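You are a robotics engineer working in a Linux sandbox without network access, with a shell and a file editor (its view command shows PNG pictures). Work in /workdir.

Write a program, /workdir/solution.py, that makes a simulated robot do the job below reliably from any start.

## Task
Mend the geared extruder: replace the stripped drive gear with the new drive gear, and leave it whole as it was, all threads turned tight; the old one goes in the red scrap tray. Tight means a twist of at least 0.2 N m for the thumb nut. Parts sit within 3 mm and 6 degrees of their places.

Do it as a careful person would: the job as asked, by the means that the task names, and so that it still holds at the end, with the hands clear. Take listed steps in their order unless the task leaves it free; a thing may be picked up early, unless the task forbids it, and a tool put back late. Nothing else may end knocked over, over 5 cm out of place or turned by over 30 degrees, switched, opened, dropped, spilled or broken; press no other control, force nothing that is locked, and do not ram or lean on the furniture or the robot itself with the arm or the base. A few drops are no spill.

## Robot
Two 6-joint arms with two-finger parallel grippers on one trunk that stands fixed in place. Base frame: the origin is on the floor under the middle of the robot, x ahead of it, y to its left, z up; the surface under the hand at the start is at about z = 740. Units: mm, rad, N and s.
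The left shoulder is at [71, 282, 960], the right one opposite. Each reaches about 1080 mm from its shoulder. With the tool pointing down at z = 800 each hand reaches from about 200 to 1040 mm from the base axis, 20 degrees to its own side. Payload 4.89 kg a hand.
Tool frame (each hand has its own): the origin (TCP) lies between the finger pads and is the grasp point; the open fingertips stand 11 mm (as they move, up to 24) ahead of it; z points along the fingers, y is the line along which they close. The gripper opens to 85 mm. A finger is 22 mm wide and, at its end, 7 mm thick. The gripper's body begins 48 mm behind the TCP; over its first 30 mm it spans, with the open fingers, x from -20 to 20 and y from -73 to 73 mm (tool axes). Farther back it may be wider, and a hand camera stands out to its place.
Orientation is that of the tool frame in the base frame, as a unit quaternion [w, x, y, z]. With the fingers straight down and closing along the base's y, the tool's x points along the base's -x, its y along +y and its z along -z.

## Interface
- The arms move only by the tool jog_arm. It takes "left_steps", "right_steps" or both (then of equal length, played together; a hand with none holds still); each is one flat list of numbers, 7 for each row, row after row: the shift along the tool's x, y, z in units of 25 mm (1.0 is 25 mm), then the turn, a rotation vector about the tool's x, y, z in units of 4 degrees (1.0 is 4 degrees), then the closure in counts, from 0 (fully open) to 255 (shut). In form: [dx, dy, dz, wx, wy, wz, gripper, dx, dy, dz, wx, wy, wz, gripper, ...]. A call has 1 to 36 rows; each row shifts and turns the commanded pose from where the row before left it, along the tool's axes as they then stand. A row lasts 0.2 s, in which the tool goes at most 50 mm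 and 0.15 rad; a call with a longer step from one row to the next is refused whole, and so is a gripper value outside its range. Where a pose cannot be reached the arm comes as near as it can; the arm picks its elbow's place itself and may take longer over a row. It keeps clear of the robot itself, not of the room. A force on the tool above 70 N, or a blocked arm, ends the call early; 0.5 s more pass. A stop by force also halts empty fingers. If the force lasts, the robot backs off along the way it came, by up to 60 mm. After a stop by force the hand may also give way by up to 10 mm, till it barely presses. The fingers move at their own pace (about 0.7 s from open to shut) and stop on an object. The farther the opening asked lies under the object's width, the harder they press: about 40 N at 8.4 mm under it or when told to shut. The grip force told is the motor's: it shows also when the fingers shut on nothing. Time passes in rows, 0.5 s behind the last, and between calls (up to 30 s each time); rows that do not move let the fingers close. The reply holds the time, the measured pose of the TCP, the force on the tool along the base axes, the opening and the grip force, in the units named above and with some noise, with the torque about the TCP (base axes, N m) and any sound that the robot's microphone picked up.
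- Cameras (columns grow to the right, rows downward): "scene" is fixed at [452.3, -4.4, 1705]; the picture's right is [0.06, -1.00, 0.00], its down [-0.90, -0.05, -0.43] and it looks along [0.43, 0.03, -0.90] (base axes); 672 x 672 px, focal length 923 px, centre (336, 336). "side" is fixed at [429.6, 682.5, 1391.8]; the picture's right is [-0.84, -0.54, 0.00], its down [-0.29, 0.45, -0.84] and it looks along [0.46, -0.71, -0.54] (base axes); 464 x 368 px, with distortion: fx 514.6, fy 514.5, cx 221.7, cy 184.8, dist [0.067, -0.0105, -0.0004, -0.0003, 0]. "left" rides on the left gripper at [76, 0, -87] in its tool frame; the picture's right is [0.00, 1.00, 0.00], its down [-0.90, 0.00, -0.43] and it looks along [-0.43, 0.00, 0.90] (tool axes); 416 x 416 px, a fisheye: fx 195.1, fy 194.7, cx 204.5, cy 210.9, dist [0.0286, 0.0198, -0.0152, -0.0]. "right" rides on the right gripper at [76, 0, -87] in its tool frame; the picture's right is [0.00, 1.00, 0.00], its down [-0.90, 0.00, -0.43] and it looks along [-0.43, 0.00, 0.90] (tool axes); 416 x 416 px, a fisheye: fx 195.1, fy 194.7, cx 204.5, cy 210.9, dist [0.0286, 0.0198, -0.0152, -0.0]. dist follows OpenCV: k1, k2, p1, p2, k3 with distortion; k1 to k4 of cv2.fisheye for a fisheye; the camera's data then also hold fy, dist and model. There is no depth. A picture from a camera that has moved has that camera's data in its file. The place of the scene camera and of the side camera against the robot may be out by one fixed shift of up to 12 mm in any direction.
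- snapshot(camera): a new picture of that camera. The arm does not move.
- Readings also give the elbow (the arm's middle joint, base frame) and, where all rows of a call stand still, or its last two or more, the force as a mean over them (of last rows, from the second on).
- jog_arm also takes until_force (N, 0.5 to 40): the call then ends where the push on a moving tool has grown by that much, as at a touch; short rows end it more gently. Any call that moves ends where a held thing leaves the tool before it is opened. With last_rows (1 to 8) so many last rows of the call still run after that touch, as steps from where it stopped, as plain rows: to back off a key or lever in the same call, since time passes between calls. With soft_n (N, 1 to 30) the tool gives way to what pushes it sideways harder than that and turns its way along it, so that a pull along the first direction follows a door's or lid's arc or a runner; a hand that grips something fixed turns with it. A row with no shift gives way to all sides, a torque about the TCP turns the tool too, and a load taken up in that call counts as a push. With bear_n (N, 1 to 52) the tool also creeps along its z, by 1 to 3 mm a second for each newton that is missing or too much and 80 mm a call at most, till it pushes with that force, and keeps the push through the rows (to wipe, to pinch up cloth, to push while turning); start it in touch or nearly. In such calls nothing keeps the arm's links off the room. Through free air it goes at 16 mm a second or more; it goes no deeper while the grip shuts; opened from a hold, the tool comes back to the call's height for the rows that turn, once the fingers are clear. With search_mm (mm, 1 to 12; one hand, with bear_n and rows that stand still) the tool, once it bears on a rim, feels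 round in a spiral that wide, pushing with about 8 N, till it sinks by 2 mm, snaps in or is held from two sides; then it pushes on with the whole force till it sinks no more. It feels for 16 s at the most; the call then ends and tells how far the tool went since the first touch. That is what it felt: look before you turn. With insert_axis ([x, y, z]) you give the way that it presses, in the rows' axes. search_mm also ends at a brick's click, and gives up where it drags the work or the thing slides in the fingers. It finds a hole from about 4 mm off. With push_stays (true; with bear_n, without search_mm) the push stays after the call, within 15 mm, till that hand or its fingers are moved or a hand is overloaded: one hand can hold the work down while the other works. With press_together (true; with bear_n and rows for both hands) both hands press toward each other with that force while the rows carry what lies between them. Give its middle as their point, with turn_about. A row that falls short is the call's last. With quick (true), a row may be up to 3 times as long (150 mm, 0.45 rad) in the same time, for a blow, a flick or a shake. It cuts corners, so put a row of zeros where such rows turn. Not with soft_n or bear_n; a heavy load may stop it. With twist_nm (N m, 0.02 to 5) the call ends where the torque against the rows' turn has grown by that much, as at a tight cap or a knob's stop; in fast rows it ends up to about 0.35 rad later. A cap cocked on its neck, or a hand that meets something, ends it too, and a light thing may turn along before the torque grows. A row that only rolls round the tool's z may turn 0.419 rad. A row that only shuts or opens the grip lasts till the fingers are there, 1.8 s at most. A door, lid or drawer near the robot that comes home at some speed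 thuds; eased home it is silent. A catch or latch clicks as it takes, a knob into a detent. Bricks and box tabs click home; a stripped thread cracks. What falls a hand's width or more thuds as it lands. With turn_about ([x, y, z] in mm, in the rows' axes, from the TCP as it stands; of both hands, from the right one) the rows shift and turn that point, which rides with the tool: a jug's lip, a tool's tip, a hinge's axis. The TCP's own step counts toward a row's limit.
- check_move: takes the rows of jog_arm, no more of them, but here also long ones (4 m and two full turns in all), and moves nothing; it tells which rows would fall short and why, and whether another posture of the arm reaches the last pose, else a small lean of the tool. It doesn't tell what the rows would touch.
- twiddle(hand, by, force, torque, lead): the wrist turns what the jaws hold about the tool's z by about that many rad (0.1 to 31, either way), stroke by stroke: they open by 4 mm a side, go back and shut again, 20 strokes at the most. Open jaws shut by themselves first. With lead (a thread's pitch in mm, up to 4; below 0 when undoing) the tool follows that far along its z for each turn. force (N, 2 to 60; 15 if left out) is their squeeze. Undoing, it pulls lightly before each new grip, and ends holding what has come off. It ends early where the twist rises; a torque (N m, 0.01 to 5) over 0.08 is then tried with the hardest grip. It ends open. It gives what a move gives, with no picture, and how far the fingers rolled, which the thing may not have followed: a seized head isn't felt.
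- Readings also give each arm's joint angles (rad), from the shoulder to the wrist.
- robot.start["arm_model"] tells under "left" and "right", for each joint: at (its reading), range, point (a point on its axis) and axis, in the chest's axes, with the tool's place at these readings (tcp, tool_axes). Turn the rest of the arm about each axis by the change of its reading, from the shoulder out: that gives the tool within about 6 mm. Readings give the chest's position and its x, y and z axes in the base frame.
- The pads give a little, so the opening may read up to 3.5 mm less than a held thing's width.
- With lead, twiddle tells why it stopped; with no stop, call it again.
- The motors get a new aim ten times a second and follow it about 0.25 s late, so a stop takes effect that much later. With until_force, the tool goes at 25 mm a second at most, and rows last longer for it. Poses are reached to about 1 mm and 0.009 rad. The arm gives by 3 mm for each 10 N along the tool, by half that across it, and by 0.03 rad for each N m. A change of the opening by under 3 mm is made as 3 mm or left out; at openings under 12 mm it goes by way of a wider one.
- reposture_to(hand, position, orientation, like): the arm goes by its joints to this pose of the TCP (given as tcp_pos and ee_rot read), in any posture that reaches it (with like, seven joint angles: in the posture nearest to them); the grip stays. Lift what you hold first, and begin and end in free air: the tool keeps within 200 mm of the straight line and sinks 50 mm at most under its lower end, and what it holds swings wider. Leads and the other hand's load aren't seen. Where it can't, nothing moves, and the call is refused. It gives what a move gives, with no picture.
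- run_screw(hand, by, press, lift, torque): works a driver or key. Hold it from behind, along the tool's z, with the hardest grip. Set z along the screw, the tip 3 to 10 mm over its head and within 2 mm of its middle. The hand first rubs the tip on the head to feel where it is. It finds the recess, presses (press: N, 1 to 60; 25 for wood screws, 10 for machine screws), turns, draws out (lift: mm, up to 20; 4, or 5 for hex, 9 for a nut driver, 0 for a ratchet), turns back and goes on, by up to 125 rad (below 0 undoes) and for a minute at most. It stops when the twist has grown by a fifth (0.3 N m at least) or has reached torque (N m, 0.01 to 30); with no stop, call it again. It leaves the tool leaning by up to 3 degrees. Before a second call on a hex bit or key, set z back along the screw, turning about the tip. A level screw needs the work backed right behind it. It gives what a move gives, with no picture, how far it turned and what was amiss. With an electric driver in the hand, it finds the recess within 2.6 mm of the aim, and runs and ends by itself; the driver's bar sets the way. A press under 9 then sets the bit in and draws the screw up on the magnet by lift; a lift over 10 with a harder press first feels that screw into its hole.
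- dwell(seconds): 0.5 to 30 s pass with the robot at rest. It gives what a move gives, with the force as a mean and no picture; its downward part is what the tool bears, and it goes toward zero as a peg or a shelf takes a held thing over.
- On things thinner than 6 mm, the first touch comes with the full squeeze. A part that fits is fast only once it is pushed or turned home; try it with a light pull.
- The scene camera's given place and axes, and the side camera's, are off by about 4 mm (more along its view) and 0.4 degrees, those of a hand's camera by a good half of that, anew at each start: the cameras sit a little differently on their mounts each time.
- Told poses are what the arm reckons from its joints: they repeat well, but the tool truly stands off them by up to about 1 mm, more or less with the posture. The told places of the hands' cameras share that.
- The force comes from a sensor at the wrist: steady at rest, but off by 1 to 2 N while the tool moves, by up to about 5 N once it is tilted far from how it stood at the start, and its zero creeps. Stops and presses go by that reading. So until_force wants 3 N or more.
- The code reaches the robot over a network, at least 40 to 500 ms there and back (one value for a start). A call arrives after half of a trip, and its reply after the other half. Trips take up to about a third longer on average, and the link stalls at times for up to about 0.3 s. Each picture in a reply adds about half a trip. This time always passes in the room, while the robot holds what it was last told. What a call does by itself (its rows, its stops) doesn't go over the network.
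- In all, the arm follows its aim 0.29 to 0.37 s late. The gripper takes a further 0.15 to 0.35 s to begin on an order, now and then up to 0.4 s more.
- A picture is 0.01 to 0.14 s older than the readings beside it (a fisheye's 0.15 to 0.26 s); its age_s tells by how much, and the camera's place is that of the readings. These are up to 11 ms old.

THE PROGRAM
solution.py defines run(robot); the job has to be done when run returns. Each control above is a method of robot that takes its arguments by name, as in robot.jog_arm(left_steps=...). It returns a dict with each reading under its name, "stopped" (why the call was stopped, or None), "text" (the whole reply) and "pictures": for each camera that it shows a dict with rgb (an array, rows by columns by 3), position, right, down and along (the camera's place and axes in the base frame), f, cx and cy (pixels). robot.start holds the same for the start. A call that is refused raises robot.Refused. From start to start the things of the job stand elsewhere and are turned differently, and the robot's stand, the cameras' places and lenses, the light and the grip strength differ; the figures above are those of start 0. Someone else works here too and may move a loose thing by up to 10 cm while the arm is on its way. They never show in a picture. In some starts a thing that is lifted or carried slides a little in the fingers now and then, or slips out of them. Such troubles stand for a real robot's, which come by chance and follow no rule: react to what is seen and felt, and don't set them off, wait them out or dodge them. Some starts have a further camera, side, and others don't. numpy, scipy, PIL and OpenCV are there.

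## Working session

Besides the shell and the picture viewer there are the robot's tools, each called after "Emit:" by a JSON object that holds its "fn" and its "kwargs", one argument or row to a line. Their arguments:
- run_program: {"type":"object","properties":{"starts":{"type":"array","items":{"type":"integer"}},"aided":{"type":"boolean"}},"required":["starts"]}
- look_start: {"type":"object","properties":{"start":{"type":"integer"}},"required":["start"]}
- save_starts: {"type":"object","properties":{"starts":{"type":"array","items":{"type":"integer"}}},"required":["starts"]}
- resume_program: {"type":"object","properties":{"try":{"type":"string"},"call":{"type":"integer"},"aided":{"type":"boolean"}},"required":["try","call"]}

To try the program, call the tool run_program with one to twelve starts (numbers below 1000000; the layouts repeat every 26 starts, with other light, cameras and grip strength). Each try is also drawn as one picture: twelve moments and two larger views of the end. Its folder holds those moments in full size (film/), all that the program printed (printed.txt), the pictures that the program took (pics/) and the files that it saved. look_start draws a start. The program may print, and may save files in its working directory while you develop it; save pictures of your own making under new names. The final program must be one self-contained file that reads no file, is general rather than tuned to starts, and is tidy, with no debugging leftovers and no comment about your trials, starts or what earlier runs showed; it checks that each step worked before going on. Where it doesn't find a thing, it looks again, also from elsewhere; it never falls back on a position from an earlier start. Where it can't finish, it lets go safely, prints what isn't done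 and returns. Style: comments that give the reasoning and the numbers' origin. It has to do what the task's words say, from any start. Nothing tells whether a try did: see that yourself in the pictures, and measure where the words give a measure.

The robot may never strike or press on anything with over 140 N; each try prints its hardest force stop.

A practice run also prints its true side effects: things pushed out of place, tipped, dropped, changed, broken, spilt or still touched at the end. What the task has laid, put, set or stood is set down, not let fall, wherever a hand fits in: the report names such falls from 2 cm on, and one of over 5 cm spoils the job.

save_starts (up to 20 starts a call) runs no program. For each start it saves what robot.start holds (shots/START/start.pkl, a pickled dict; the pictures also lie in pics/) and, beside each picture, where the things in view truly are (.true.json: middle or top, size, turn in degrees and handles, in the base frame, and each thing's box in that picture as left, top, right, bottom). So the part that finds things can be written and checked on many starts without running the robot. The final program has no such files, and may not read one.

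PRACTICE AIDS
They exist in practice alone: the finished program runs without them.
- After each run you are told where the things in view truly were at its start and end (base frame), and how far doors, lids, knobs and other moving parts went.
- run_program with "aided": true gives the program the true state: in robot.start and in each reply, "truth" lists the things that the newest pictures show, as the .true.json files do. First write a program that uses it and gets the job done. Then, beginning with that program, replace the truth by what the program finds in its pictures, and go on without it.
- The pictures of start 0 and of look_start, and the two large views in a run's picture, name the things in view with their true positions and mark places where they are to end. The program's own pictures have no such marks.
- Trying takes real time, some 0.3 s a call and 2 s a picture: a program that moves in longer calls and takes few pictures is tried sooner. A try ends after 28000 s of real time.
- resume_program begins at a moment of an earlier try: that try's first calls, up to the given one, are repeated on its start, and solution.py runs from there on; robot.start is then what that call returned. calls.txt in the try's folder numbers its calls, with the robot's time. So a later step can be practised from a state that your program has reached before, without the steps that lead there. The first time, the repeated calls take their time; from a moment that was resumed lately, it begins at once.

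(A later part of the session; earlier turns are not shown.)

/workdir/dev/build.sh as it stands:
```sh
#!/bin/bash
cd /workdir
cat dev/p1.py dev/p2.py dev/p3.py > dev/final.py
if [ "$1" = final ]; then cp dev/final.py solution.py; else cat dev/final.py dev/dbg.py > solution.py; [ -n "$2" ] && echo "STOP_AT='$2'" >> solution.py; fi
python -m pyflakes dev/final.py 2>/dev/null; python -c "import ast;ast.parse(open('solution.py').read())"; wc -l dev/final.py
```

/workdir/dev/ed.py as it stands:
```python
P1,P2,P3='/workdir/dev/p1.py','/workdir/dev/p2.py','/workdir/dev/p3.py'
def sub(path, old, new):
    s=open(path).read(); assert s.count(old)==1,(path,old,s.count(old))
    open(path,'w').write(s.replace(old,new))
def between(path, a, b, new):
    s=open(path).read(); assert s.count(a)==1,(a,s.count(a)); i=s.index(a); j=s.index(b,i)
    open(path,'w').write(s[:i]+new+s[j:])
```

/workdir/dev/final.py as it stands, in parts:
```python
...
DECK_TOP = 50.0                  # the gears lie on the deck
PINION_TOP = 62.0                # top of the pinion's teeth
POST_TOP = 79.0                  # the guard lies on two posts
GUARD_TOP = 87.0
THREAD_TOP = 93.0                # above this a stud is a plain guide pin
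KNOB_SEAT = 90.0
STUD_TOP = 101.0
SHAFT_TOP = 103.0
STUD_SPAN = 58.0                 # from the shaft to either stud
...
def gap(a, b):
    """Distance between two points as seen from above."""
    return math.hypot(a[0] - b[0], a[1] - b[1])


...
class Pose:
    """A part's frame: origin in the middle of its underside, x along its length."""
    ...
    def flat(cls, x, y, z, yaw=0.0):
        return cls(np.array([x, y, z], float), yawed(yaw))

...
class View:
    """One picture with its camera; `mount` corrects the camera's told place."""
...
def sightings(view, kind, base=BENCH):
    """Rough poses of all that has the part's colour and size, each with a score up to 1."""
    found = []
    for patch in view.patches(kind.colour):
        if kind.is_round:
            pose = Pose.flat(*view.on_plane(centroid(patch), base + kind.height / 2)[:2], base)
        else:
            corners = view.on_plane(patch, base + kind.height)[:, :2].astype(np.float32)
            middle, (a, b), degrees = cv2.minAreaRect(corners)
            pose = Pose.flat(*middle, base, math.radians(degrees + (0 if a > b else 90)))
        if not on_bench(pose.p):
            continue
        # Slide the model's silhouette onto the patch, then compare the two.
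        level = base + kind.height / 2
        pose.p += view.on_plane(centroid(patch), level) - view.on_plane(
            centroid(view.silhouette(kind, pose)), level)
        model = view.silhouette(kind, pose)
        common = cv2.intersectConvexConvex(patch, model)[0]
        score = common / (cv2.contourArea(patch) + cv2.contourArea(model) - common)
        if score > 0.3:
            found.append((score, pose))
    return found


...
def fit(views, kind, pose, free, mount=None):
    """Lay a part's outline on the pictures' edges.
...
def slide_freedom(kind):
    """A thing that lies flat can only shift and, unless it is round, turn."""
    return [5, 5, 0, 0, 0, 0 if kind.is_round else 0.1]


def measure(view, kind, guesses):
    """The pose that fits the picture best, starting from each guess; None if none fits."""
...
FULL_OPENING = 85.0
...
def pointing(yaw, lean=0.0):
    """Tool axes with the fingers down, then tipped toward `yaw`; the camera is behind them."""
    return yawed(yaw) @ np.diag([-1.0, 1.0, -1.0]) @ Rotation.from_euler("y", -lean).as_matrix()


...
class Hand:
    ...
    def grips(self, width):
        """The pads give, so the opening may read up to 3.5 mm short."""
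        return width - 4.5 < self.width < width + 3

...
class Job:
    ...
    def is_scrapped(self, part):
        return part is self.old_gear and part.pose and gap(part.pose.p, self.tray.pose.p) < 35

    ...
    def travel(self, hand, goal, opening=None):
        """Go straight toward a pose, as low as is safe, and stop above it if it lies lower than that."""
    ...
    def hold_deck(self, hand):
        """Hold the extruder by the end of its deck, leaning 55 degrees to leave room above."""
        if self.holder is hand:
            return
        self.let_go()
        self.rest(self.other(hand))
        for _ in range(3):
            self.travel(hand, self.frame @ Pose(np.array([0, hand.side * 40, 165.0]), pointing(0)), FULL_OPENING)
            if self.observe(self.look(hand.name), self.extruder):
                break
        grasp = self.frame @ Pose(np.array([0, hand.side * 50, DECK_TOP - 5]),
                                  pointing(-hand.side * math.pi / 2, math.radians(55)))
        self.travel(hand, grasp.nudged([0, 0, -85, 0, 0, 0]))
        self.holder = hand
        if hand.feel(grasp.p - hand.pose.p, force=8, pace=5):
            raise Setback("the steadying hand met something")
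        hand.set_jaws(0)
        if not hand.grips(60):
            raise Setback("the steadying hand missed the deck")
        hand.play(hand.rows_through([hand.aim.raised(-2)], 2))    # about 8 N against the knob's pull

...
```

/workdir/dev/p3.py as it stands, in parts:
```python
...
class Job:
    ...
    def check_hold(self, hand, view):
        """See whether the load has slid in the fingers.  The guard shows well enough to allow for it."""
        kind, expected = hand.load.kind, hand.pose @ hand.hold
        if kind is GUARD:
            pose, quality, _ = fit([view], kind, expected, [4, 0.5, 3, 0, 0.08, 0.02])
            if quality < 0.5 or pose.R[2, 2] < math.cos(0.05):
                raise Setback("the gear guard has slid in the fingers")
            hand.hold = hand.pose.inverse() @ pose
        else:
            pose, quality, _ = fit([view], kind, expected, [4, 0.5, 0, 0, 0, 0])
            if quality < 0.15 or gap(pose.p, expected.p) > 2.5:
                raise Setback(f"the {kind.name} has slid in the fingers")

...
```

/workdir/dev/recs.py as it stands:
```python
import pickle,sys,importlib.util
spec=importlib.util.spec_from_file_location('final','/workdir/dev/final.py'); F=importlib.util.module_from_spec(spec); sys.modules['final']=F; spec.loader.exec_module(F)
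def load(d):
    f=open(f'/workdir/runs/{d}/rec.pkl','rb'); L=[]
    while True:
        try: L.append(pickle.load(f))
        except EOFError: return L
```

View /workdir/runs/013_start45/film.png

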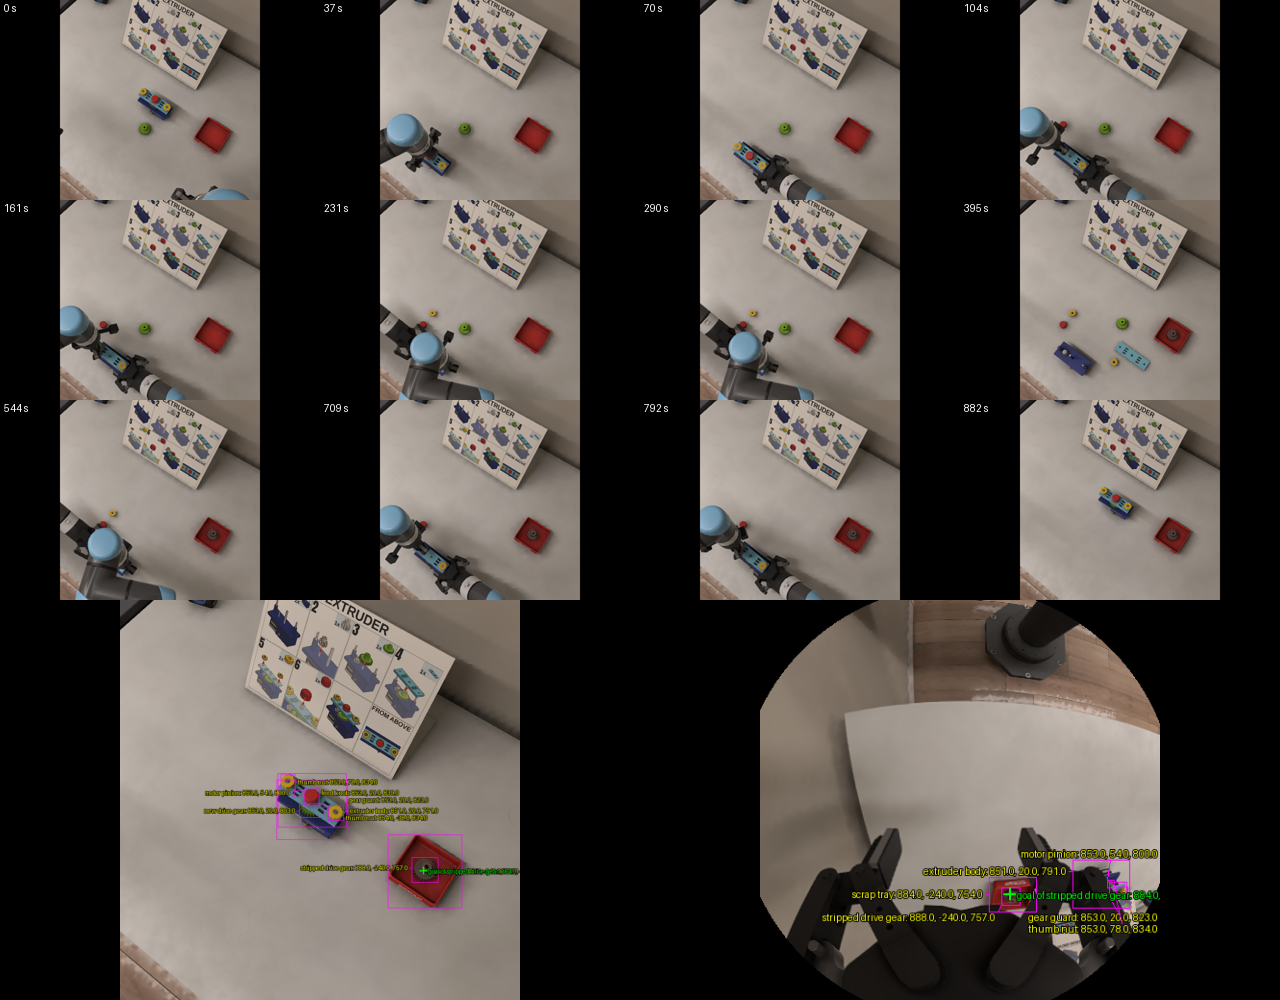

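```bash
cd /workdir; for d in runs/012_* runs/013_*; do echo -n "${d#runs/}: "; awk '/SNAP .* look<slide_on/{p=1; last=""; next} p&&/fit /{last=$0; next} p{p=0; print last}' $d/log.txt | sed -E 's/ +fit (new drive |gear |thumb |feed )?([a-z]+) \[.*d \[ *([-0-9.]+) +([-0-9.]+) +([-0-9.]+) *\] q([0-9.]+).*/\2(\3,\4)/' | tr '\n' ' '; echo; done; for s in 42 45 50 51; do echo $s; grep -E "fit extruder .*array" runs/013_start$s/log.txt | sed 's/.*d \[/d [/' ; done
```

```text
012_start27: gear(-1.3,-0.4) guard(-0.5,0.1) nut(-0.4,-0.3) nut(-0.6,-1.6) knob(-0.3,-1.2) 
012_start28: gear(-1.4,-1.4) guard(-0.3,0.5) nut(-0.7,-0.7) nut(-0.7,-1.4) knob(-0.3,-1.1) 
012_start30: gear(-0.9,-0.7) guard(-0.2,0.1) nut(-1.5,0.1) nut(-0.8,-0.1) knob(-0.3,-0.2) 
012_start31: gear(-0.1,-1.7) guard(0.4,0.1) nut(-0.5,-0.2) nut(0.5,0.7) knob(-0.4,0.8) 
012_start32: gear(0.4,-0.4) guard(0.3,0.2) nut(-0.3,0.2) nut(-0.7,1.2) knob(-0.4,0.9) 
012_start33: gear(-0.3,-1.5) guard(0.9,-0.3) nut(-1.9,-0.) nut(-0.5,1.3) knob(0.3,0.7) 
012_start34: gear(-1.7,0.2) guard(-1.1,-0.4) nut(-0.3,-0.) nut(-0.5,-1.1) knob(0.1,-1.1) 
012_start35: gear(-0.4,0.1) guard(0.3,-0.5) nut(-0.4,1.) nut(-0.6,1.6) knob(-0.5,1.5) 
012_start36: gear(1.2,-0.7) guard(0.6,0.1) nut(-0.5,0.2) nut(-1.,1.1) knob(-0.4,0.4) 
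012_start38: gear(-1.2,-2.) guard(0.2,0.3) nut(-1.2,0.) nut(0.7,-0.5) knob(-0.5,-0.4) 
012_start39: gear(-0.5,-0.6) guard(0.3,-0.2) nut(-0.6,0.2) nut(-0.6,0.4) knob(-0.1,0.3) 
012_start40: gear(-1.3,0.3) guard(-0.2,-0.2) nut(-0.2,0.4) nut(-1.1,0.1) knob(-0.4,0.3) 
013_start41: gear(-1.3,0.1) guard(-0.3,-0.3) nut(-0.8,0.7) nut(-0.9,-0.8) knob(-0.7,-0.9) 
013_start42: !!!!! Trying to fit the new gear: the new drive gear has slid in the fingers. gear(-0.9,-0.3) guard(0.5,1.1) nut(-2.1,0.2) nut(-0.7,0.9) knob(0.,0.8) 
013_start44: gear(-1.6,0.5) guard(-0.6,0.9) nut(-0.3,0.3) nut(-0.8,-0.8) knob(-0.4,-0.7) 
013_start45: !!!!! Trying to fit the new gear: the new drive gear has slid in the fingers. gear(-0.4,-1.1) guard(0.8,0.7) nut(-1.,-0.5) nut(-0.9,0.5) knob(-0.2,0.1) 
013_start46: gear(-0.1,-0.8) guard(0.6,0.1) nut(-0.2,0.5) nut(-1.6,1.6) knob(-0.1,1.5) 
013_start47: gear(-0.9,0.1) guard(-0.1,0.1) nut(-0.6,-0.7) nut(-0.7,-0.7) knob(-0.3,-0.6) 
013_start48: gear(0.,-1.6) guard(0.4,0.3) nut(-0.8,-0.7) nut(-0.5,-0.7) knob(-0.1,-0.3) 
013_start49: gear(-0.2,-0.6) guard(-0.6,-0.5) nut(-0.4,0.2) nut(-0.5,-1.3) knob(0.2,-1.2) 
013_start50: gear(-1.3,-0.) guard(-1.1,0.5) nut(-0.4,-0.7) nut(-1.5,-1.4) knob(-1.2,-2.2) knob(-0.8,-1.6) 
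013_start51: gear(-0.,-0.2) guard(0.7,-0.4) nut(-0.5,0.6) nut(-2.1,1.7) nut(-0.8,1.4) knob(-0.6,0.4) 
013_start52: gear(-0.7,2.) guard(-0.3,-0.3) nut(-1.4,0.7) nut(-0.7,0.8) knob(-0.4,0.3) 
013_start55: gear(-1.5,0.9) guard(-0.7,-0.) nut(-0.8,0.4) nut(-0.6,-0.9) knob(-0.4,-1.) 
42
d [ 0.9 -0.4  0. ] q0.76 (array([ 0.7, -0.8, -0.5]), array([-0.48,  0.05,  0.01]))
d [-0.2 -0.1  0. ] q0.78 (array([ 0.2, -0.3, -0.5]), array([-0.3 ,  0.14,  0.06]))
d [0.1 1.2 0. ] q0.72 (array([-1.8, -4.3,  1.7]), array([-1.83,  0.64,  0.12]))
d [-0.7  0.7  0. ] q0.69 (array([-1.1, -1.6,  2.4]), array([-0.98,  0.65,  0.08]))
45
d [-2.1  0.7  0. ] q0.79 (array([ 1.2, -1.7,  0.4]), array([-0.7 ,  0.34,  0.07]))
d [-0.1  0.2  0. ] q0.80 (array([ 1.1, -0.8,  0.8]), array([-0.45,  0.4 ,  0.08]))
d [-0.9  1.3  0. ] q0.70 (array([ 1.2, -5.2, -4.4]), array([-1.76, -0.72, -0.11]))
d [-1.4 -0.6  0. ] q0.72 (array([-2. , -1.1, -3.9]), array([-0.41, -0.1 , -0.01]))
50
d [1.5 1.  0. ] q0.73 (array([ 1.2, -6.5,  7.4]), array([-1.4 , -0.03, -0.03]))
d [-0.5 -0.6  0. ] q0.74 (array([ 0.6, -4.2,  7.9]), array([-0.65, -0.01, -0.02]))
d [0.3 1.  0. ] q0.79 (array([-0.4, -0.3,  2. ]), array([-0.35,  0.1 ,  0.05]))
d [0.1 0.1 0. ] q0.80 (array([-0.8, -0.3,  2.4]), array([-0.37,  0.21,  0.09]))
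51
d [-0.9  0.1  0. ] q0.72 (array([ 0.4, -5.8,  3. ]), array([-1.75,  0.18,  0.07]))
d [-0.9  0.6  0. ] q0.71 (array([ 1.7, -2.8,  3.8]), array([-0.76,  0.04,  0.  ]))
d [-2.4  1.9  0. ] q0.80 (array([2. , 0.5, 0.2]), array([-0.37,  0.2 ,  0.05]))
d [-0.3 -0.1  0. ] q0.80 (array([3. , 0.7, 0.4]), array([-0.25, -0.05, -0.15]))
```

```bash
cd /workdir; cat > /tmp/q.py <<'EOF'
import glob,re,collections,numpy as np
Q=collections.defaultdict(list); T=[]; tight=[]; knob=[]; calib=[]; searches=collections.Counter(); wig=collections.Counter(); fmax=[]
for d in sorted(glob.glob('runs/012_*')+glob.glob('runs/013_*')):
    L=open(d+'/log.txt').read().split('\n')
    for i,l in enumerate(L):
        if 'SNAP' in l:
            who=l.split()[3].split('<')[1]; j=i+1; best={}
            while L[j].startswith('     fit'):
                m=re.match(r' +fit (.*?) \[.* tilt([0-9.]+) d .* q([0-9.]+)',L[j]); best[m[1]]=max(best.get(m[1],(0,0)),(float(m[3]),float(m[2]))); j+=1
            for k,(q,t) in best.items():
                Q[who,k].append(q)
                if who=='slide_on' and k=='gear guard': T.append(t)
    # tightening: runs of consecutive tighten calls
    cur=[]
    for l in L+['']:
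        if ' tighten<' in l or 'set_jaws<tighten' in l: cur.append(float(re.search(r'Mz(-?[0-9.]+)',l)[1]))
        elif cur:
            tw=np.array(cur[2:])-cur[0]; tight.append((d[5:],round(max(np.convolve(tw,np.ones(3)/3,'full')[:len(tw)]),2),len(tw))); cur=[]
        if 'feel<press_knob' in l: z=float(l.split()[5].split(',')[2])
    knob.append((z,any('snap' in l for l in L[-40:])))
    fmax.append(max(np.linalg.norm([float(x) for x in m.split(',')]) for l in L for m in re.findall(r'F (-?[0-9.]+,-?[0-9.]+,-?[0-9.]+)',l)))
for k,v in sorted(Q.items()): print(k,len(v),'q',np.round(np.sort(v)[:4],2),'med',np.median(v))
print('guard tilt',sorted(T)[-5:]); print('tight',len(tight),sorted(tight,key=lambda t:t[1])[:6],max(t[1] for t in tight),max(t[2] for t in tight))
print('knob',min(knob),max(knob),sum(k[1] for k in knob),len(knob)); print('Fmax',np.round(sorted(fmax)[-3:]))
EOF
python /tmp/q.py
```

```text
('calibrate', 'extruder') 144 q [0.48 0.55 0.57 0.61] med 0.78
('carry_extruder_to', 'extruder') 48 q [0.35 0.44 0.67 0.67] med 0.79
('hold_deck', 'extruder') 74 q [0.58 0.63 0.63 0.66] med 0.805
('hold_deck', 'extruder deck') 5 q [0.45 0.48 0.48 0.48] med 0.48
('reach_for', 'extruder') 198 q [0.39 0.43 0.51 0.58] med 0.78
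('reach_for', 'extruder deck') 24 q [0.46 0.5  0.53 0.57] med 0.68
('reach_for', 'feed knob') 25 q [0.9  0.93 0.93 0.93] med 0.95
('reach_for', 'gear guard') 25 q [0.92 0.94 0.96 0.96] med 1.0
('reach_for', 'new drive gear') 46 q [0.   0.41 0.44 0.44] med 0.695
('reach_for', 'stripped drive gear') 2 q [0.41 0.44] med 0.425
('reach_for', 'thumb nut') 51 q [0.57 0.75 0.78 0.79] med 0.85
('scrap_old_gear', 'scrap tray') 49 q [0.32 0.45 0.45 0.45] med 0.5
('slide_on', 'extruder') 74 q [0.51 0.52 0.52 0.53] med 0.71
('slide_on', 'extruder deck') 50 q [0.   0.   0.   0.07] med 0.375
('slide_on', 'feed knob') 25 q [0.62 0.62 0.68 0.68] med 0.8
('slide_on', 'gear guard') 24 q [0.77 0.92 0.92 0.92] med 0.95
('slide_on', 'new drive gear') 26 q [0.25 0.27 0.27 0.3 ] med 0.385
('slide_on', 'thumb nut') 49 q [0.69 0.72 0.72 0.74] med 0.79
guard tilt [1.1, 1.1, 1.2, 1.3, 1.5]
tight 48 [('012_start28', np.float64(0.3), 6), ('012_start34', np.float64(0.3), 6), ('013_start46', np.float64(0.3), 5), ('012_start30', np.float64(0.31), 6), ('012_start31', np.float64(0.31), 6), ('012_start34', np.float64(0.31), 4)] 0.38 13
knob (870.8, True) (871.9, True) 24 24
Fmax [53. 54. 54.]
```

```bash
cd /workdir; for d in runs/012_* runs/013_*; do grep -E "fit extruder .*array" $d/log.txt | sed -E 's/.* q([0-9.]+).*/\1/' | tr '\n' ' '; echo -n "| "; done; echo; grep -A2 "SNAP.*look<calibrate" runs/01[23]_*/log.txt | grep -E "q0\.[45]" | cut -c1-170;  grep -A2 "SNAP.*look<carry" runs/01[23]_*/log.txt | grep -E "q0\.[2345]" | cut -c1-170
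```

```text
0.79 0.80 0.78 0.78 | 0.72 0.75 0.74 0.76 | 0.73 0.76 0.75 0.78 | 0.77 0.79 0.67 0.71 | 0.76 0.77 0.78 0.80 | 0.80 0.80 0.61 0.65 | 0.78 0.78 0.78 0.80 | 0.80 0.81 0.77 0.79 | 0.77 0.76 0.79 0.80 | 0.78 0.79 0.76 0.76 | 0.76 0.75 0.77 0.78 | 0.78 0.77 0.78 0.79 | 0.77 0.77 0.79 0.78 | 0.76 0.78 0.72 0.69 | 0.75 0.75 0.77 0.76 | 0.79 0.80 0.70 0.72 | 0.71 0.72 0.80 0.81 | 0.80 0.80 0.77 0.77 | 0.78 0.80 0.77 0.78 | 0.79 0.80 0.78 0.79 | 0.73 0.74 0.79 0.80 | 0.72 0.71 0.80 0.80 | 0.76 0.77 0.78 0.79 | 0.80 0.77 0.78 0.79 | 
runs/012_start39/log.txt-     fit extruder [576.   20.5 740. ] y-90.0 tilt0.0 d [0.4 1.4 0. ] q0.55 
runs/012_start39/log.txt-     fit extruder [576.   20.5 740. ] y-90.0 tilt0.0 d [-0.6  3.   0. ] q0.55 
runs/013_start48/log.txt-     fit extruder [573.5  20.8 740. ] y-90.0 tilt0.0 d [-2.2  0.4  0. ] q0.57 
runs/013_start48/log.txt-     fit extruder [573.5  20.8 740. ] y-90.0 tilt0.0 d [-0.4  1.4  0. ] q0.57 
runs/013_start50/log.txt-     fit extruder [574.   18.1 740. ] y-89.9 tilt0.0 d [-0.4 -1.4  0. ] q0.48 
runs/013_start50/log.txt-     fit extruder [574.   18.1 740. ] y-89.9 tilt0.0 d [-0.8  2.7  0. ] q0.48 
runs/012_start39/log.txt-     fit extruder [575.6  19.1 740. ] y-90.0 tilt0.0 d [ 0.6 -0.9  0. ] q0.44 
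runs/012_start39/log.txt-     fit extruder [575.6  19.1 740. ] y-90.0 tilt0.0 d [-0.7  2.   0. ] q0.44 
runs/013_start50/log.txt-     fit extruder [574.4  19.6 740. ] y-89.5 tilt0.0 d [-0.6 -0.4  0. ] q0.35 
runs/013_start50/log.txt-     fit extruder [574.3  18.5 740. ] y-89.5 tilt0.0 d [-0.4  3.5  0. ] q0.35 
```

```bash
cd /workdir; cat > /tmp/e.py <<'EOF'
import sys; sys.path.insert(0,'dev')
from ed import *
sub(P3,'''            if quality < 0.15 or gap(pose.p, expected.p) > 2.5:
''','''            # The jaws centre it, so it can slide only across them; feeling for the pin makes up for 3 mm.
            if quality < 0.15 or abs((pose.p - expected.p) @ hand.pose.R[:, 0]) > 3:
''')
EOF
python /tmp/e.py; dev/build.sh; cat > /tmp/z.py <<'EOF'
import sys; sys.path.insert(0,'/workdir/dev')
from recs import *
import numpy as np, math,re
for run in ('013_start50','012_start39','013_start48'):
    L=load(run); S=[(k,r) for t,k,r in L if t=='snap']
    log=open(f'/workdir/runs/{run}/log.txt').read().split('\n'); idx=[i for i,l in enumerate(log) if 'SNAP' in l]
    for n in range(3):
        k,r=S[n]; m=re.search(r'\[ *([-0-9.]+) +([-0-9.]+) .*\] y([-0-9.]+)',log[idx[n]+1])
        pose=F.Pose.flat(float(m[1]),float(m[2]),740,math.radians(float(m[3]))); out=[]
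        for dz in (0,-3,-6,-9):
            v=F.View(r['pictures'][k['camera']],np.array([0,0,dz,0,0,0.])); p,q,_=F.fit([v],F.EXTRUDER,pose,F.slide_freedom(F.EXTRUDER))
            out.append('%.2f/%s'%(q,'ok' if F.measure(v,F.EXTRUDER,[pose]) else 'NO'))
        print(run,log[idx[n]].split()[3][:24],out)
EOF
python /tmp/z.py
```

```text
1328 dev/final.py
013_start50 look<reach_for<fetch_ext ['0.09/NO', '0.09/NO', '0.08/NO', '0.10/NO']
013_start50 look<reach_for<fetch_ext ['0.39/ok', '0.28/ok', '0.24/ok', '0.22/ok']
013_start50 look<carry_extruder_to<f ['0.35/ok', '0.32/ok', '0.32/ok', '0.30/ok']
012_start39 look<reach_for<fetch_ext ['0.49/ok', '0.39/ok', '0.34/ok', '0.34/ok']
012_start39 look<carry_extruder_to<f ['0.44/ok', '0.41/ok', '0.37/ok', '0.34/ok']
012_start39 look<calibrate<att2 ['0.55/ok', '0.46/ok', '0.40/ok', '0.37/ok']
013_start48 look<reach_for<fetch_ext ['0.16/NO', '0.17/NO', '0.11/NO', '0.14/NO']
013_start48 look<carry_extruder_to<f ['0.80/ok', '0.76/ok', '0.54/ok', '0.41/ok']
013_start48 look<calibrate<att2 ['0.81/ok', '0.80/ok', '0.62/ok', '0.45/ok']
```

```bash
cd /workdir; sed -n 1,330p dev/p3.py
```

```text
# -------------------------------------------------------------------- the job

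LEANS = np.radians([0, 10, 20, 30])    # a lean outward gains some 4 mm of reach a degree
MARGINS = (8, -4)                      # the balls overstate the fingers, so at a pinch they may overlap
FOR_FITTING = {"leans": [0], "ends": [0], "margins": MARGINS[:1]}   # upright, and as it came off
SPARE_OPENING = 20.0                   # open jaws stand this much wider than the part
NUT_RUN = 6.4                          # a nut's travel from tight to free, 6 mm of thread and its start
KNOB_RUN = 5.0                         # the knob's bore grips over about this length

# Both arms reach here with room to lean, and the bench's edge is still a hand away.
SITE = np.array([575.0, 20.0])
# Room to keep free: on the bench, the lanes at either end of the extruder in which the
# steadying hand's camera hangs; above them, that hand's fingers and its rising wrist,
# each with its distance from the extruder's middle.
LANES = Kind("lanes", "", (330, 38), 30, None, is_round=False)
BERTH = ((Kind("fingers", "", (75, 30), 105, None, is_round=False), 80),
         (Kind("wrist", "", (70, 135), 260, None, is_round=False), 245))

BENCH_GRID = np.array([[x, y, BENCH, 0] for x in range(400, 1100, 10) for y in range(-520, 521, 10)])


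def has_room(kind, tool, things, margin):
    """Whether the hand, opened for a part of this kind, can come straight down to this pose."""
    return headroom(hand_balls(tool, kind.grip_width + SPARE_OPENING), things, margin) > 5


class Way(NamedTuple):
    """How a part is taken: the hand's turn against it, its lean, and its margin to other things."""
    turn: float = 0.0
    lean: float = 0.0
    margin: float = -math.inf

    def cost(self):
        """A good margin counts for more than any turn, and the full lean as much as half a turn."""
        return abs(self.turn) + 6 * self.lean - self.margin


@dataclass(eq=False)
class Part:
    kind: Kind
    hand: Hand = None        # the hand that takes it off and puts it on
    seat: Pose = None        # its place in `Job.frame`, turned as the hand is that works on it
    pin_top: float = 0.0     # height of what it is slid over
    on_pin: float = None     # its height above the seat, while it is on the extruder
    pose: Pose = None        # where it lies on the bench, or where it last was if it is lost
    lost: bool = False

    def lose(self, last):
        self.pose, self.on_pin, self.lost = last, None, True


class Job:
    def __init__(self, robot):
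        self.robot = robot
        readings = dict(robot.start)
        self.left, self.right = self.hands = [Hand(robot, name, readings) for name in ("left", "right")]
        self.holder = None               # the hand that steadies the extruder
        self.home = None                 # where the extruder stood
        self.bare = np.zeros(len(BENCH_GRID), bool)    # the cells that were seen to be bench

        # A hand cannot work at the end where the other holds, so each takes the nut on its own side.
        # The right hand works on the guard and the gears with its camera turned to its own side.
        self.extruder, self.tray = Part(EXTRUDER, lost=True), Part(TRAY, lost=True)
        self.new_gear = Part(NEW_GEAR, self.right, Pose.flat(0, 0, DECK_TOP, math.pi / 2), SHAFT_TOP, lost=True)
        self.old_gear = Part(OLD_GEAR, self.right, self.new_gear.seat, SHAFT_TOP, 0.0)
        self.guard = Part(GUARD, self.right, Pose.flat(0, 0, POST_TOP, math.pi / 2), SHAFT_TOP, 0.0)
        self.knob = Part(KNOB, self.left, Pose.flat(0, 0, KNOB_SEAT), SHAFT_TOP, 0.0)
        self.left_nut, self.right_nut = (
            Part(NUT, hand, Pose.flat(0, hand.side * STUD_SPAN, GUARD_TOP), STUD_TOP, 0.0) for hand in self.hands)
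        self.parts = [self.extruder, self.tray, self.new_gear, self.old_gear, self.guard, self.knob,
                      self.left_nut, self.right_nut]

    # ---- where things are

    @property
    def frame(self):
        """The extruder's pose with y along its length, pointing to the robot's left."""
        pose = self.extruder.pose
        return Pose.flat(*pose.p, wrap(pose.yaw + math.pi / 2, math.pi))

    def where(self, part):
        if part.on_pin is None or self.extruder.pose is None:
            return part.pose
        return (self.frame @ part.seat).raised(part.on_pin)

    def is_scrapped(self, part):
        return part is self.old_gear and part.pose and gap(part.pose.p, self.tray.pose.p) < 35

    def loose_parts(self):
        return [part for part in self.parts if part.seat and part.pose and not self.is_scrapped(part)]

    def in_lanes(self, part):
        return headroom(part_balls(part.kind, part.pose), [(LANES, self.extruder.pose)], 15) < math.inf

    def other(self, hand):
        return self.right if hand is self.left else self.left

    def berth(self, hand):
        return [(kind, self.frame @ Pose.flat(0, hand.side * distance, 0)) for kind, distance in BERTH]

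    def things(self, *but):
        """What stands on the bench, as (kind, pose)."""
        things = [(part.kind, part.pose) for part in self.parts if part.pose and part not in but]
        return things + self.berth(self.holder) if self.holder and self.holder not in but else things

    # ---- looking

    def take_in(self, view):
        """Learn from any picture where there is bench, and whether something has been moved."""
        self.bare |= view.coloured("bench", BENCH_GRID[:, :3])
        for part in self.parts:
            if part.pose and not part.lost and part is not self.extruder:
                score, pose = self.sight(view, part)
                if score > 0.75 and gap(pose.p, part.pose.p) > 30:
                    part.pose = pose
        return view

    def look(self, camera):
        mount = {hand.name: hand.mount for hand in self.hands}.get(camera, STILL)
        return self.take_in(View(self.robot.snapshot(camera=camera)["pictures"][camera], mount))

    def appearance(self, part):
        return DECK if part is self.extruder and self.guard.on_pin is None else part.kind

    def sight(self, view, part):
        """The best rough pose of a part in a picture, with its score; (0, None) if there is none."""
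        kind = self.appearance(part)
        whole = None not in (self.knob.on_pin, self.left_nut.on_pin, self.right_nut.on_pin)
        found = extruder_sightings(view) if kind is EXTRUDER and whole else sightings(view, kind)
        # Patches of its colour that are known to be another part do not count.
        twins = [view.silhouette(other.kind, self.where(other)) for other in self.parts
                 if other is not part and self.extruder not in (part, other)
                 and other.kind.colour == kind.colour and self.where(other) and not other.lost]
        best = 0, None
        for score, pose in found:
            u, v = view.project(pose.p + kind.height / 2 * UP)
            taken = any(cv2.pointPolygonTest(twin, (u, v), True) > -3 for twin in twins)
            distance, known = (gap(pose.p, part.pose.p), part.pose.yaw) if part.pose else (0.0, 0.0)
            if part.lost:                # far off, it may be the part's picture on the sheet
                score *= min(1, 1.15 - distance / 800)
            # Nothing is moved by more than 10 cm; the rest allows for a rough sighting.
            if score > best[0] and not taken and (part.lost or distance < 135):
                # A picture does not tell one end from the other, nor a round part's turn.
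                yaw = known if kind.is_round else known + wrap(pose.yaw - known, math.pi)
                best = score, Pose.flat(*pose.p, yaw)
        return best

    def observe(self, view, part):
        """Bring a part's pose up to date from a close picture; tell whether it is now exact."""
        if part.on_pin is not None:
            part = self.extruder
        kind = self.appearance(part)
        rough = self.sight(view, part)[1]
        exact = measure(view, kind, [part.pose, rough] if rough else [part.pose])
        # The deck's edges give a millimetre or two, so the guard's last measure is worth more;
        # and while a hand holds the extruder, that measure stays good.
        if part is self.extruder and self.holder and (kind is DECK or not exact):
            return True
        if kind is DECK and exact and gap(exact.p, part.pose.p) < 4:
            return True
        if not (exact or rough):
            part.lose(part.pose)
            raise Setback(f"the {part.kind.name} is not where it was")
        part.pose = exact or rough
        return exact is not None

    def seen_on_pin(self, view, part):
        """The height above its seat at which the picture shows a part; None if it is not there."""
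        seat = self.frame @ part.seat
        shares = {height: view.coloured(part.kind.colour, seat.raised(height).place(part.kind.face)).mean()
                  for height in np.arange(0, part.pin_top - part.seat.p[2], 2.0)}
        height = max(shares, key=shares.get)
        return height if shares[height] > 0.5 else None

    def wider_views(self):
        """Pictures of the bench from one place after another."""
        for camera in ("scene", "side"):
            if camera in self.robot.start["pictures"]:
                yield self.look(camera)
        for hand in self.hands:
            for x, y, yaw in ((560, 150, 0), (780, 220, -0.8), (720, -40, 0.8), (780, -20, 0)):
                self.travel(hand, Pose(np.array([x, hand.side * y, 960.0]), pointing(hand.side * yaw)), 85)
                yield self.look(hand.name)
            self.rest(hand)

    def find_on_pin(self, part):
        """Look from two sides, since from one a part that lies behind the pin would look the same."""
        for yaw in (-part.hand.side * math.pi / 2, 0):
            self.travel(part.hand, Pose(self.frame.p + 170 * UP, pointing(yaw)), FULL_OPENING)
            height = self.seen_on_pin(self.look(part.hand.name), part)
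            if height is None:
                break
        else:
            part.pose, part.on_pin, part.lost = None, height, False
        self.rest(part.hand)

    def find_on_bench(self, part):
        best = 0, None
        for view in self.wider_views():
            best = max(best, self.sight(view, part), key=lambda sighting: sighting[0])
            if best[0] > 0.65:
                break
        for hand in self.hands:
            self.rest(hand)
        if best[0] < 0.45:
            raise Setback(f"the {part.kind.name} is nowhere to be seen")
        part.pose, part.lost = best[1], False

    def find_missing(self):
        for part in self.parts:
            if part.lost and part.seat and self.home:
                self.find_on_pin(part)
            if part.lost:
                self.find_on_bench(part)

    def survey(self):
        views = [self.take_in(View(picture)) for picture in self.robot.start["pictures"].values()]
        for part in (self.extruder, self.tray, self.new_gear):
            score, pose = max((self.sight(view, part) for view in views), key=lambda sighting: sighting[0])
            if part.lost and score > 0.55:
                part.pose, part.lost = pose, False
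        for hand in self.hands:
            self.rest(hand)
        self.find_missing()

    def calibrate(self, hand):
        """Find how the camera truly sits, by looking at the guard from three sides of the tool's axis."""
        self.rest(self.other(hand))
        first = math.copysign(1.5, -hand.aim.R[0, 1])    # the side that the hand faces already
        views = []
        for yaw, height in ((first, 150), (0, 210), (-first, 150)):
            self.travel(hand, Pose(self.extruder.pose.p + height * UP, pointing(yaw)), FULL_OPENING)
            views.append(self.look(hand.name))
            if len(views) == 1:
                self.observe(views[0], self.extruder)
                continue
            pose, quality, mount = fit(views, EXTRUDER, self.extruder.pose, slide_freedom(EXTRUDER), hand.mount)
            if quality < 0.4:
                raise Setback("the pictures of the guard do not agree")
            self.extruder.pose, hand.mount = pose, mount

    # ---- choosing grasps and places

    @staticmethod
    def best_way(hand, kind, pose, things, leans=LEANS, ends=(0, math.pi), margins=MARGINS):
        """The easiest way for a hand to take a part there; None if there is none.

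        The camera stays on the robot's side, away from the sheet that stands behind the things.
        """
        turns = np.radians(np.arange(-90, 91, 15)) - pose.yaw if kind.is_round else ends
        for way in sorted(map(Way._make, itertools.product(turns, leans, margins)), key=Way.cost):
            tool = grasp_on(kind, pose, way.turn, way.lean)
            if hand.reaches(tool, 15 if kind.is_round else 3) and has_room(kind, tool, things, way.margin):
                return way
        return None

    def ways_for(self, part, pose, **limits):
        ways = [(hand, self.best_way(hand, part.kind, pose, self.things(part), **limits)) for hand in self.hands]
        return [(hand, way) for hand, way in ways if way]

    def best_hand(self, part, pose):
        ways = self.ways_for(part, pose)
        if not ways:
            raise Setback(f"neither hand can get at the {part.kind.name}")
        return min(ways, key=lambda option: option[1].cost() - (option[0] is part.hand))

    def hemmed_in(self, part):
        return not self.ways_for(part, part.pose, margins=MARGINS[:1])

    def handy(self, part, pose):
        """Whether its hand can take a part there, ready to fit, while the other steadies the extruder."""
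        things = self.things(part, self.holder) + self.berth(self.other(part.hand))
        return self.best_way(part.hand, part.kind, pose, things, **FOR_FITTING) is not None

    @staticmethod
    def spots_round(point, yaw, reach):
        steps = np.arange(-reach, reach + 1, 15)
        for dx, dy in sorted(itertools.product(steps, steps), key=lambda d: math.hypot(*d)):
            yield Pose.flat(point[0] + dx, point[1] + dy, BENCH, yaw)

    def is_free(self, kind, spot, things, margin=28):
        """Clear of the known things by more than their places are in doubt, and seen to be bench."""
        return (on_bench(spot.p) and headroom(part_balls(kind, spot), things, margin) == math.inf
                and headroom(BENCH_GRID[~self.bare], [(kind, spot)], 15) == math.inf)

    # ---- moving about

    def travel(self, hand, goal, opening=None):
        """Go straight toward a pose, as low as is safe, and stop above it if it lies lower than that."""
        if opening is not None:
            hand.opening = opening
        things = self.things(hand)
        ways = hand.between(hand.aim, goal, 30)
        heights = []
        for way in ways:
            balls = hand.balls(way)
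            # 38 mm clears a tray or gear that has been moved unseen.
            room = min(headroom(balls, things, 25) - 12, (balls[:, 2] - balls[:, 3]).min() - BENCH - 38)
            heights.append(way.p[2] + max(0, -room))
        # Rise a step early, come down a step late, and do not dip on the way.
        path = maximum_filter1d(heights, 3)
        path = np.minimum(np.maximum.accumulate(path), np.maximum.accumulate(path[::-1])[::-1])
        ways = [way.raised(z - way.p[2]) for way, z in zip([*ways, goal], [*path, heights[-1]])]
        hand.move(*map(hand.within_reach, ways), pace=30 if hand.load else 45)

    def rest(self, hand):
        """Wait at the hand's own side, out of the other arm's way and of the scene camera's view."""
        goal = Pose(np.array([540.0, hand.side * 380.0, 960.0]), pointing(0))
        if gap(hand.aim.p, goal.p) > 20:
            self.travel(hand, goal)

    def withdraw(self, hand):
        """Open the jaws a little and go straight up."""
        hand.load = None
        hand.set_jaws(min(FULL_OPENING, max(hand.opening, hand.width + 14)))
        self.travel(hand, hand.aim)

    def hold_deck(self, hand):
        """Hold the extruder by the end of its deck, leaning 55 degrees to leave room above."""
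        if self.holder is hand:
            return
        self.let_go()
        self.rest(self.other(hand))
        for _ in range(3):
            self.travel(hand, self.frame @ Pose(np.array([0, hand.side * 40, 165.0]), pointing(0)), FULL_OPENING)
            if self.observe(self.look(hand.name), self.extruder):
                break
        grasp = self.frame @ Pose(np.array([0, hand.side * 50, DECK_TOP - 5]),
```

```bash
cd /workdir; grep -nE "truth|open\(|pickle|debug|TODO|start [0-9]|trial|earlier" dev/final.py; python - <<'EOF'
import ast,re
s=open('/workdir/dev/final.py').read(); t=ast.parse(s)
names=set()
for n in ast.walk(t):
    if isinstance(n,(ast.FunctionDef,ast.ClassDef)): names.add(n.name)
for n in t.body:
    if isinstance(n,ast.Assign): names|={x.id for x in n.targets if isinstance(x,ast.Name)}
    if isinstance(n,(ast.Import,ast.ImportFrom)): names|={a.asname or a.name for a in n.names}
print('used once:',[n for n in names if len(re.findall(r'\b%s\b'%re.escape(n),s))<2]); print(max(map(len,s.split('\n'))))
EOF
```

```text
used once: ['__matmul__', 'THREAD_TOP', 'PINION_TOP']
115
```

```bash
cd /workdir; cat > /tmp/e.py <<'EOF'
import sys; sys.path.insert(0,'dev')
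from ed import *
sub(P1,"PINION_TOP = 62.0                # top of the pinion's teeth\n","")
sub(P1,"THREAD_TOP = 93.0                # above this a stud is a plain guide pin\n","")
sub(P1,"STUD_TOP = 101.0\n","STUD_TOP = 101.0                 # a stud's last 8 mm are a plain guide pin\n")
sub(P1,'''    """Rough poses of all that has the part's colour and size, each with a score up to 1."""
''','''    """Rough poses of all that has the part's colour and size, each with a score.

    The score is the overlap of patch and model: some 0.9 for a part in full view,
    and half of that for one that is half hidden.
    """
''')
sub(P3,'''                self.travel(hand, Pose(np.array([x, hand.side * y, 960.0]), pointing(hand.side * yaw)), 85)
''','''                lookout = Pose(np.array([x, hand.side * y, 960.0]), pointing(hand.side * yaw))
                self.travel(hand, lookout, FULL_OPENING)
''')
sub(P3,'''    def is_scrapped(self, part):
''','''    def is_scrapped(self, part):
        """Within 35 mm of the tray's middle, a gear cannot lie outside its walls."""
''')
sub(P3,'''            if quality < 0.4:
''','''            if quality < 0.4:            # the nuts and the knob hide only a fifth of the outline
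''')
sub(P3,'''        if not hand.grips(60):
''','''        if not hand.grips(60):           # the deck's width
''')
EOF
python /tmp/e.py; dev/build.sh final; cmp dev/final.py solution.py && echo clean; grep -c "DEV WRAPPER" solution.py; timeout 280 python dev/mock.py 0 0 | grep -c ' OK'; timeout 280 python dev/mock.py 0.005 41 | grep -c ' OK'
```

```text
1332 dev/final.py
clean
0
26
26
```

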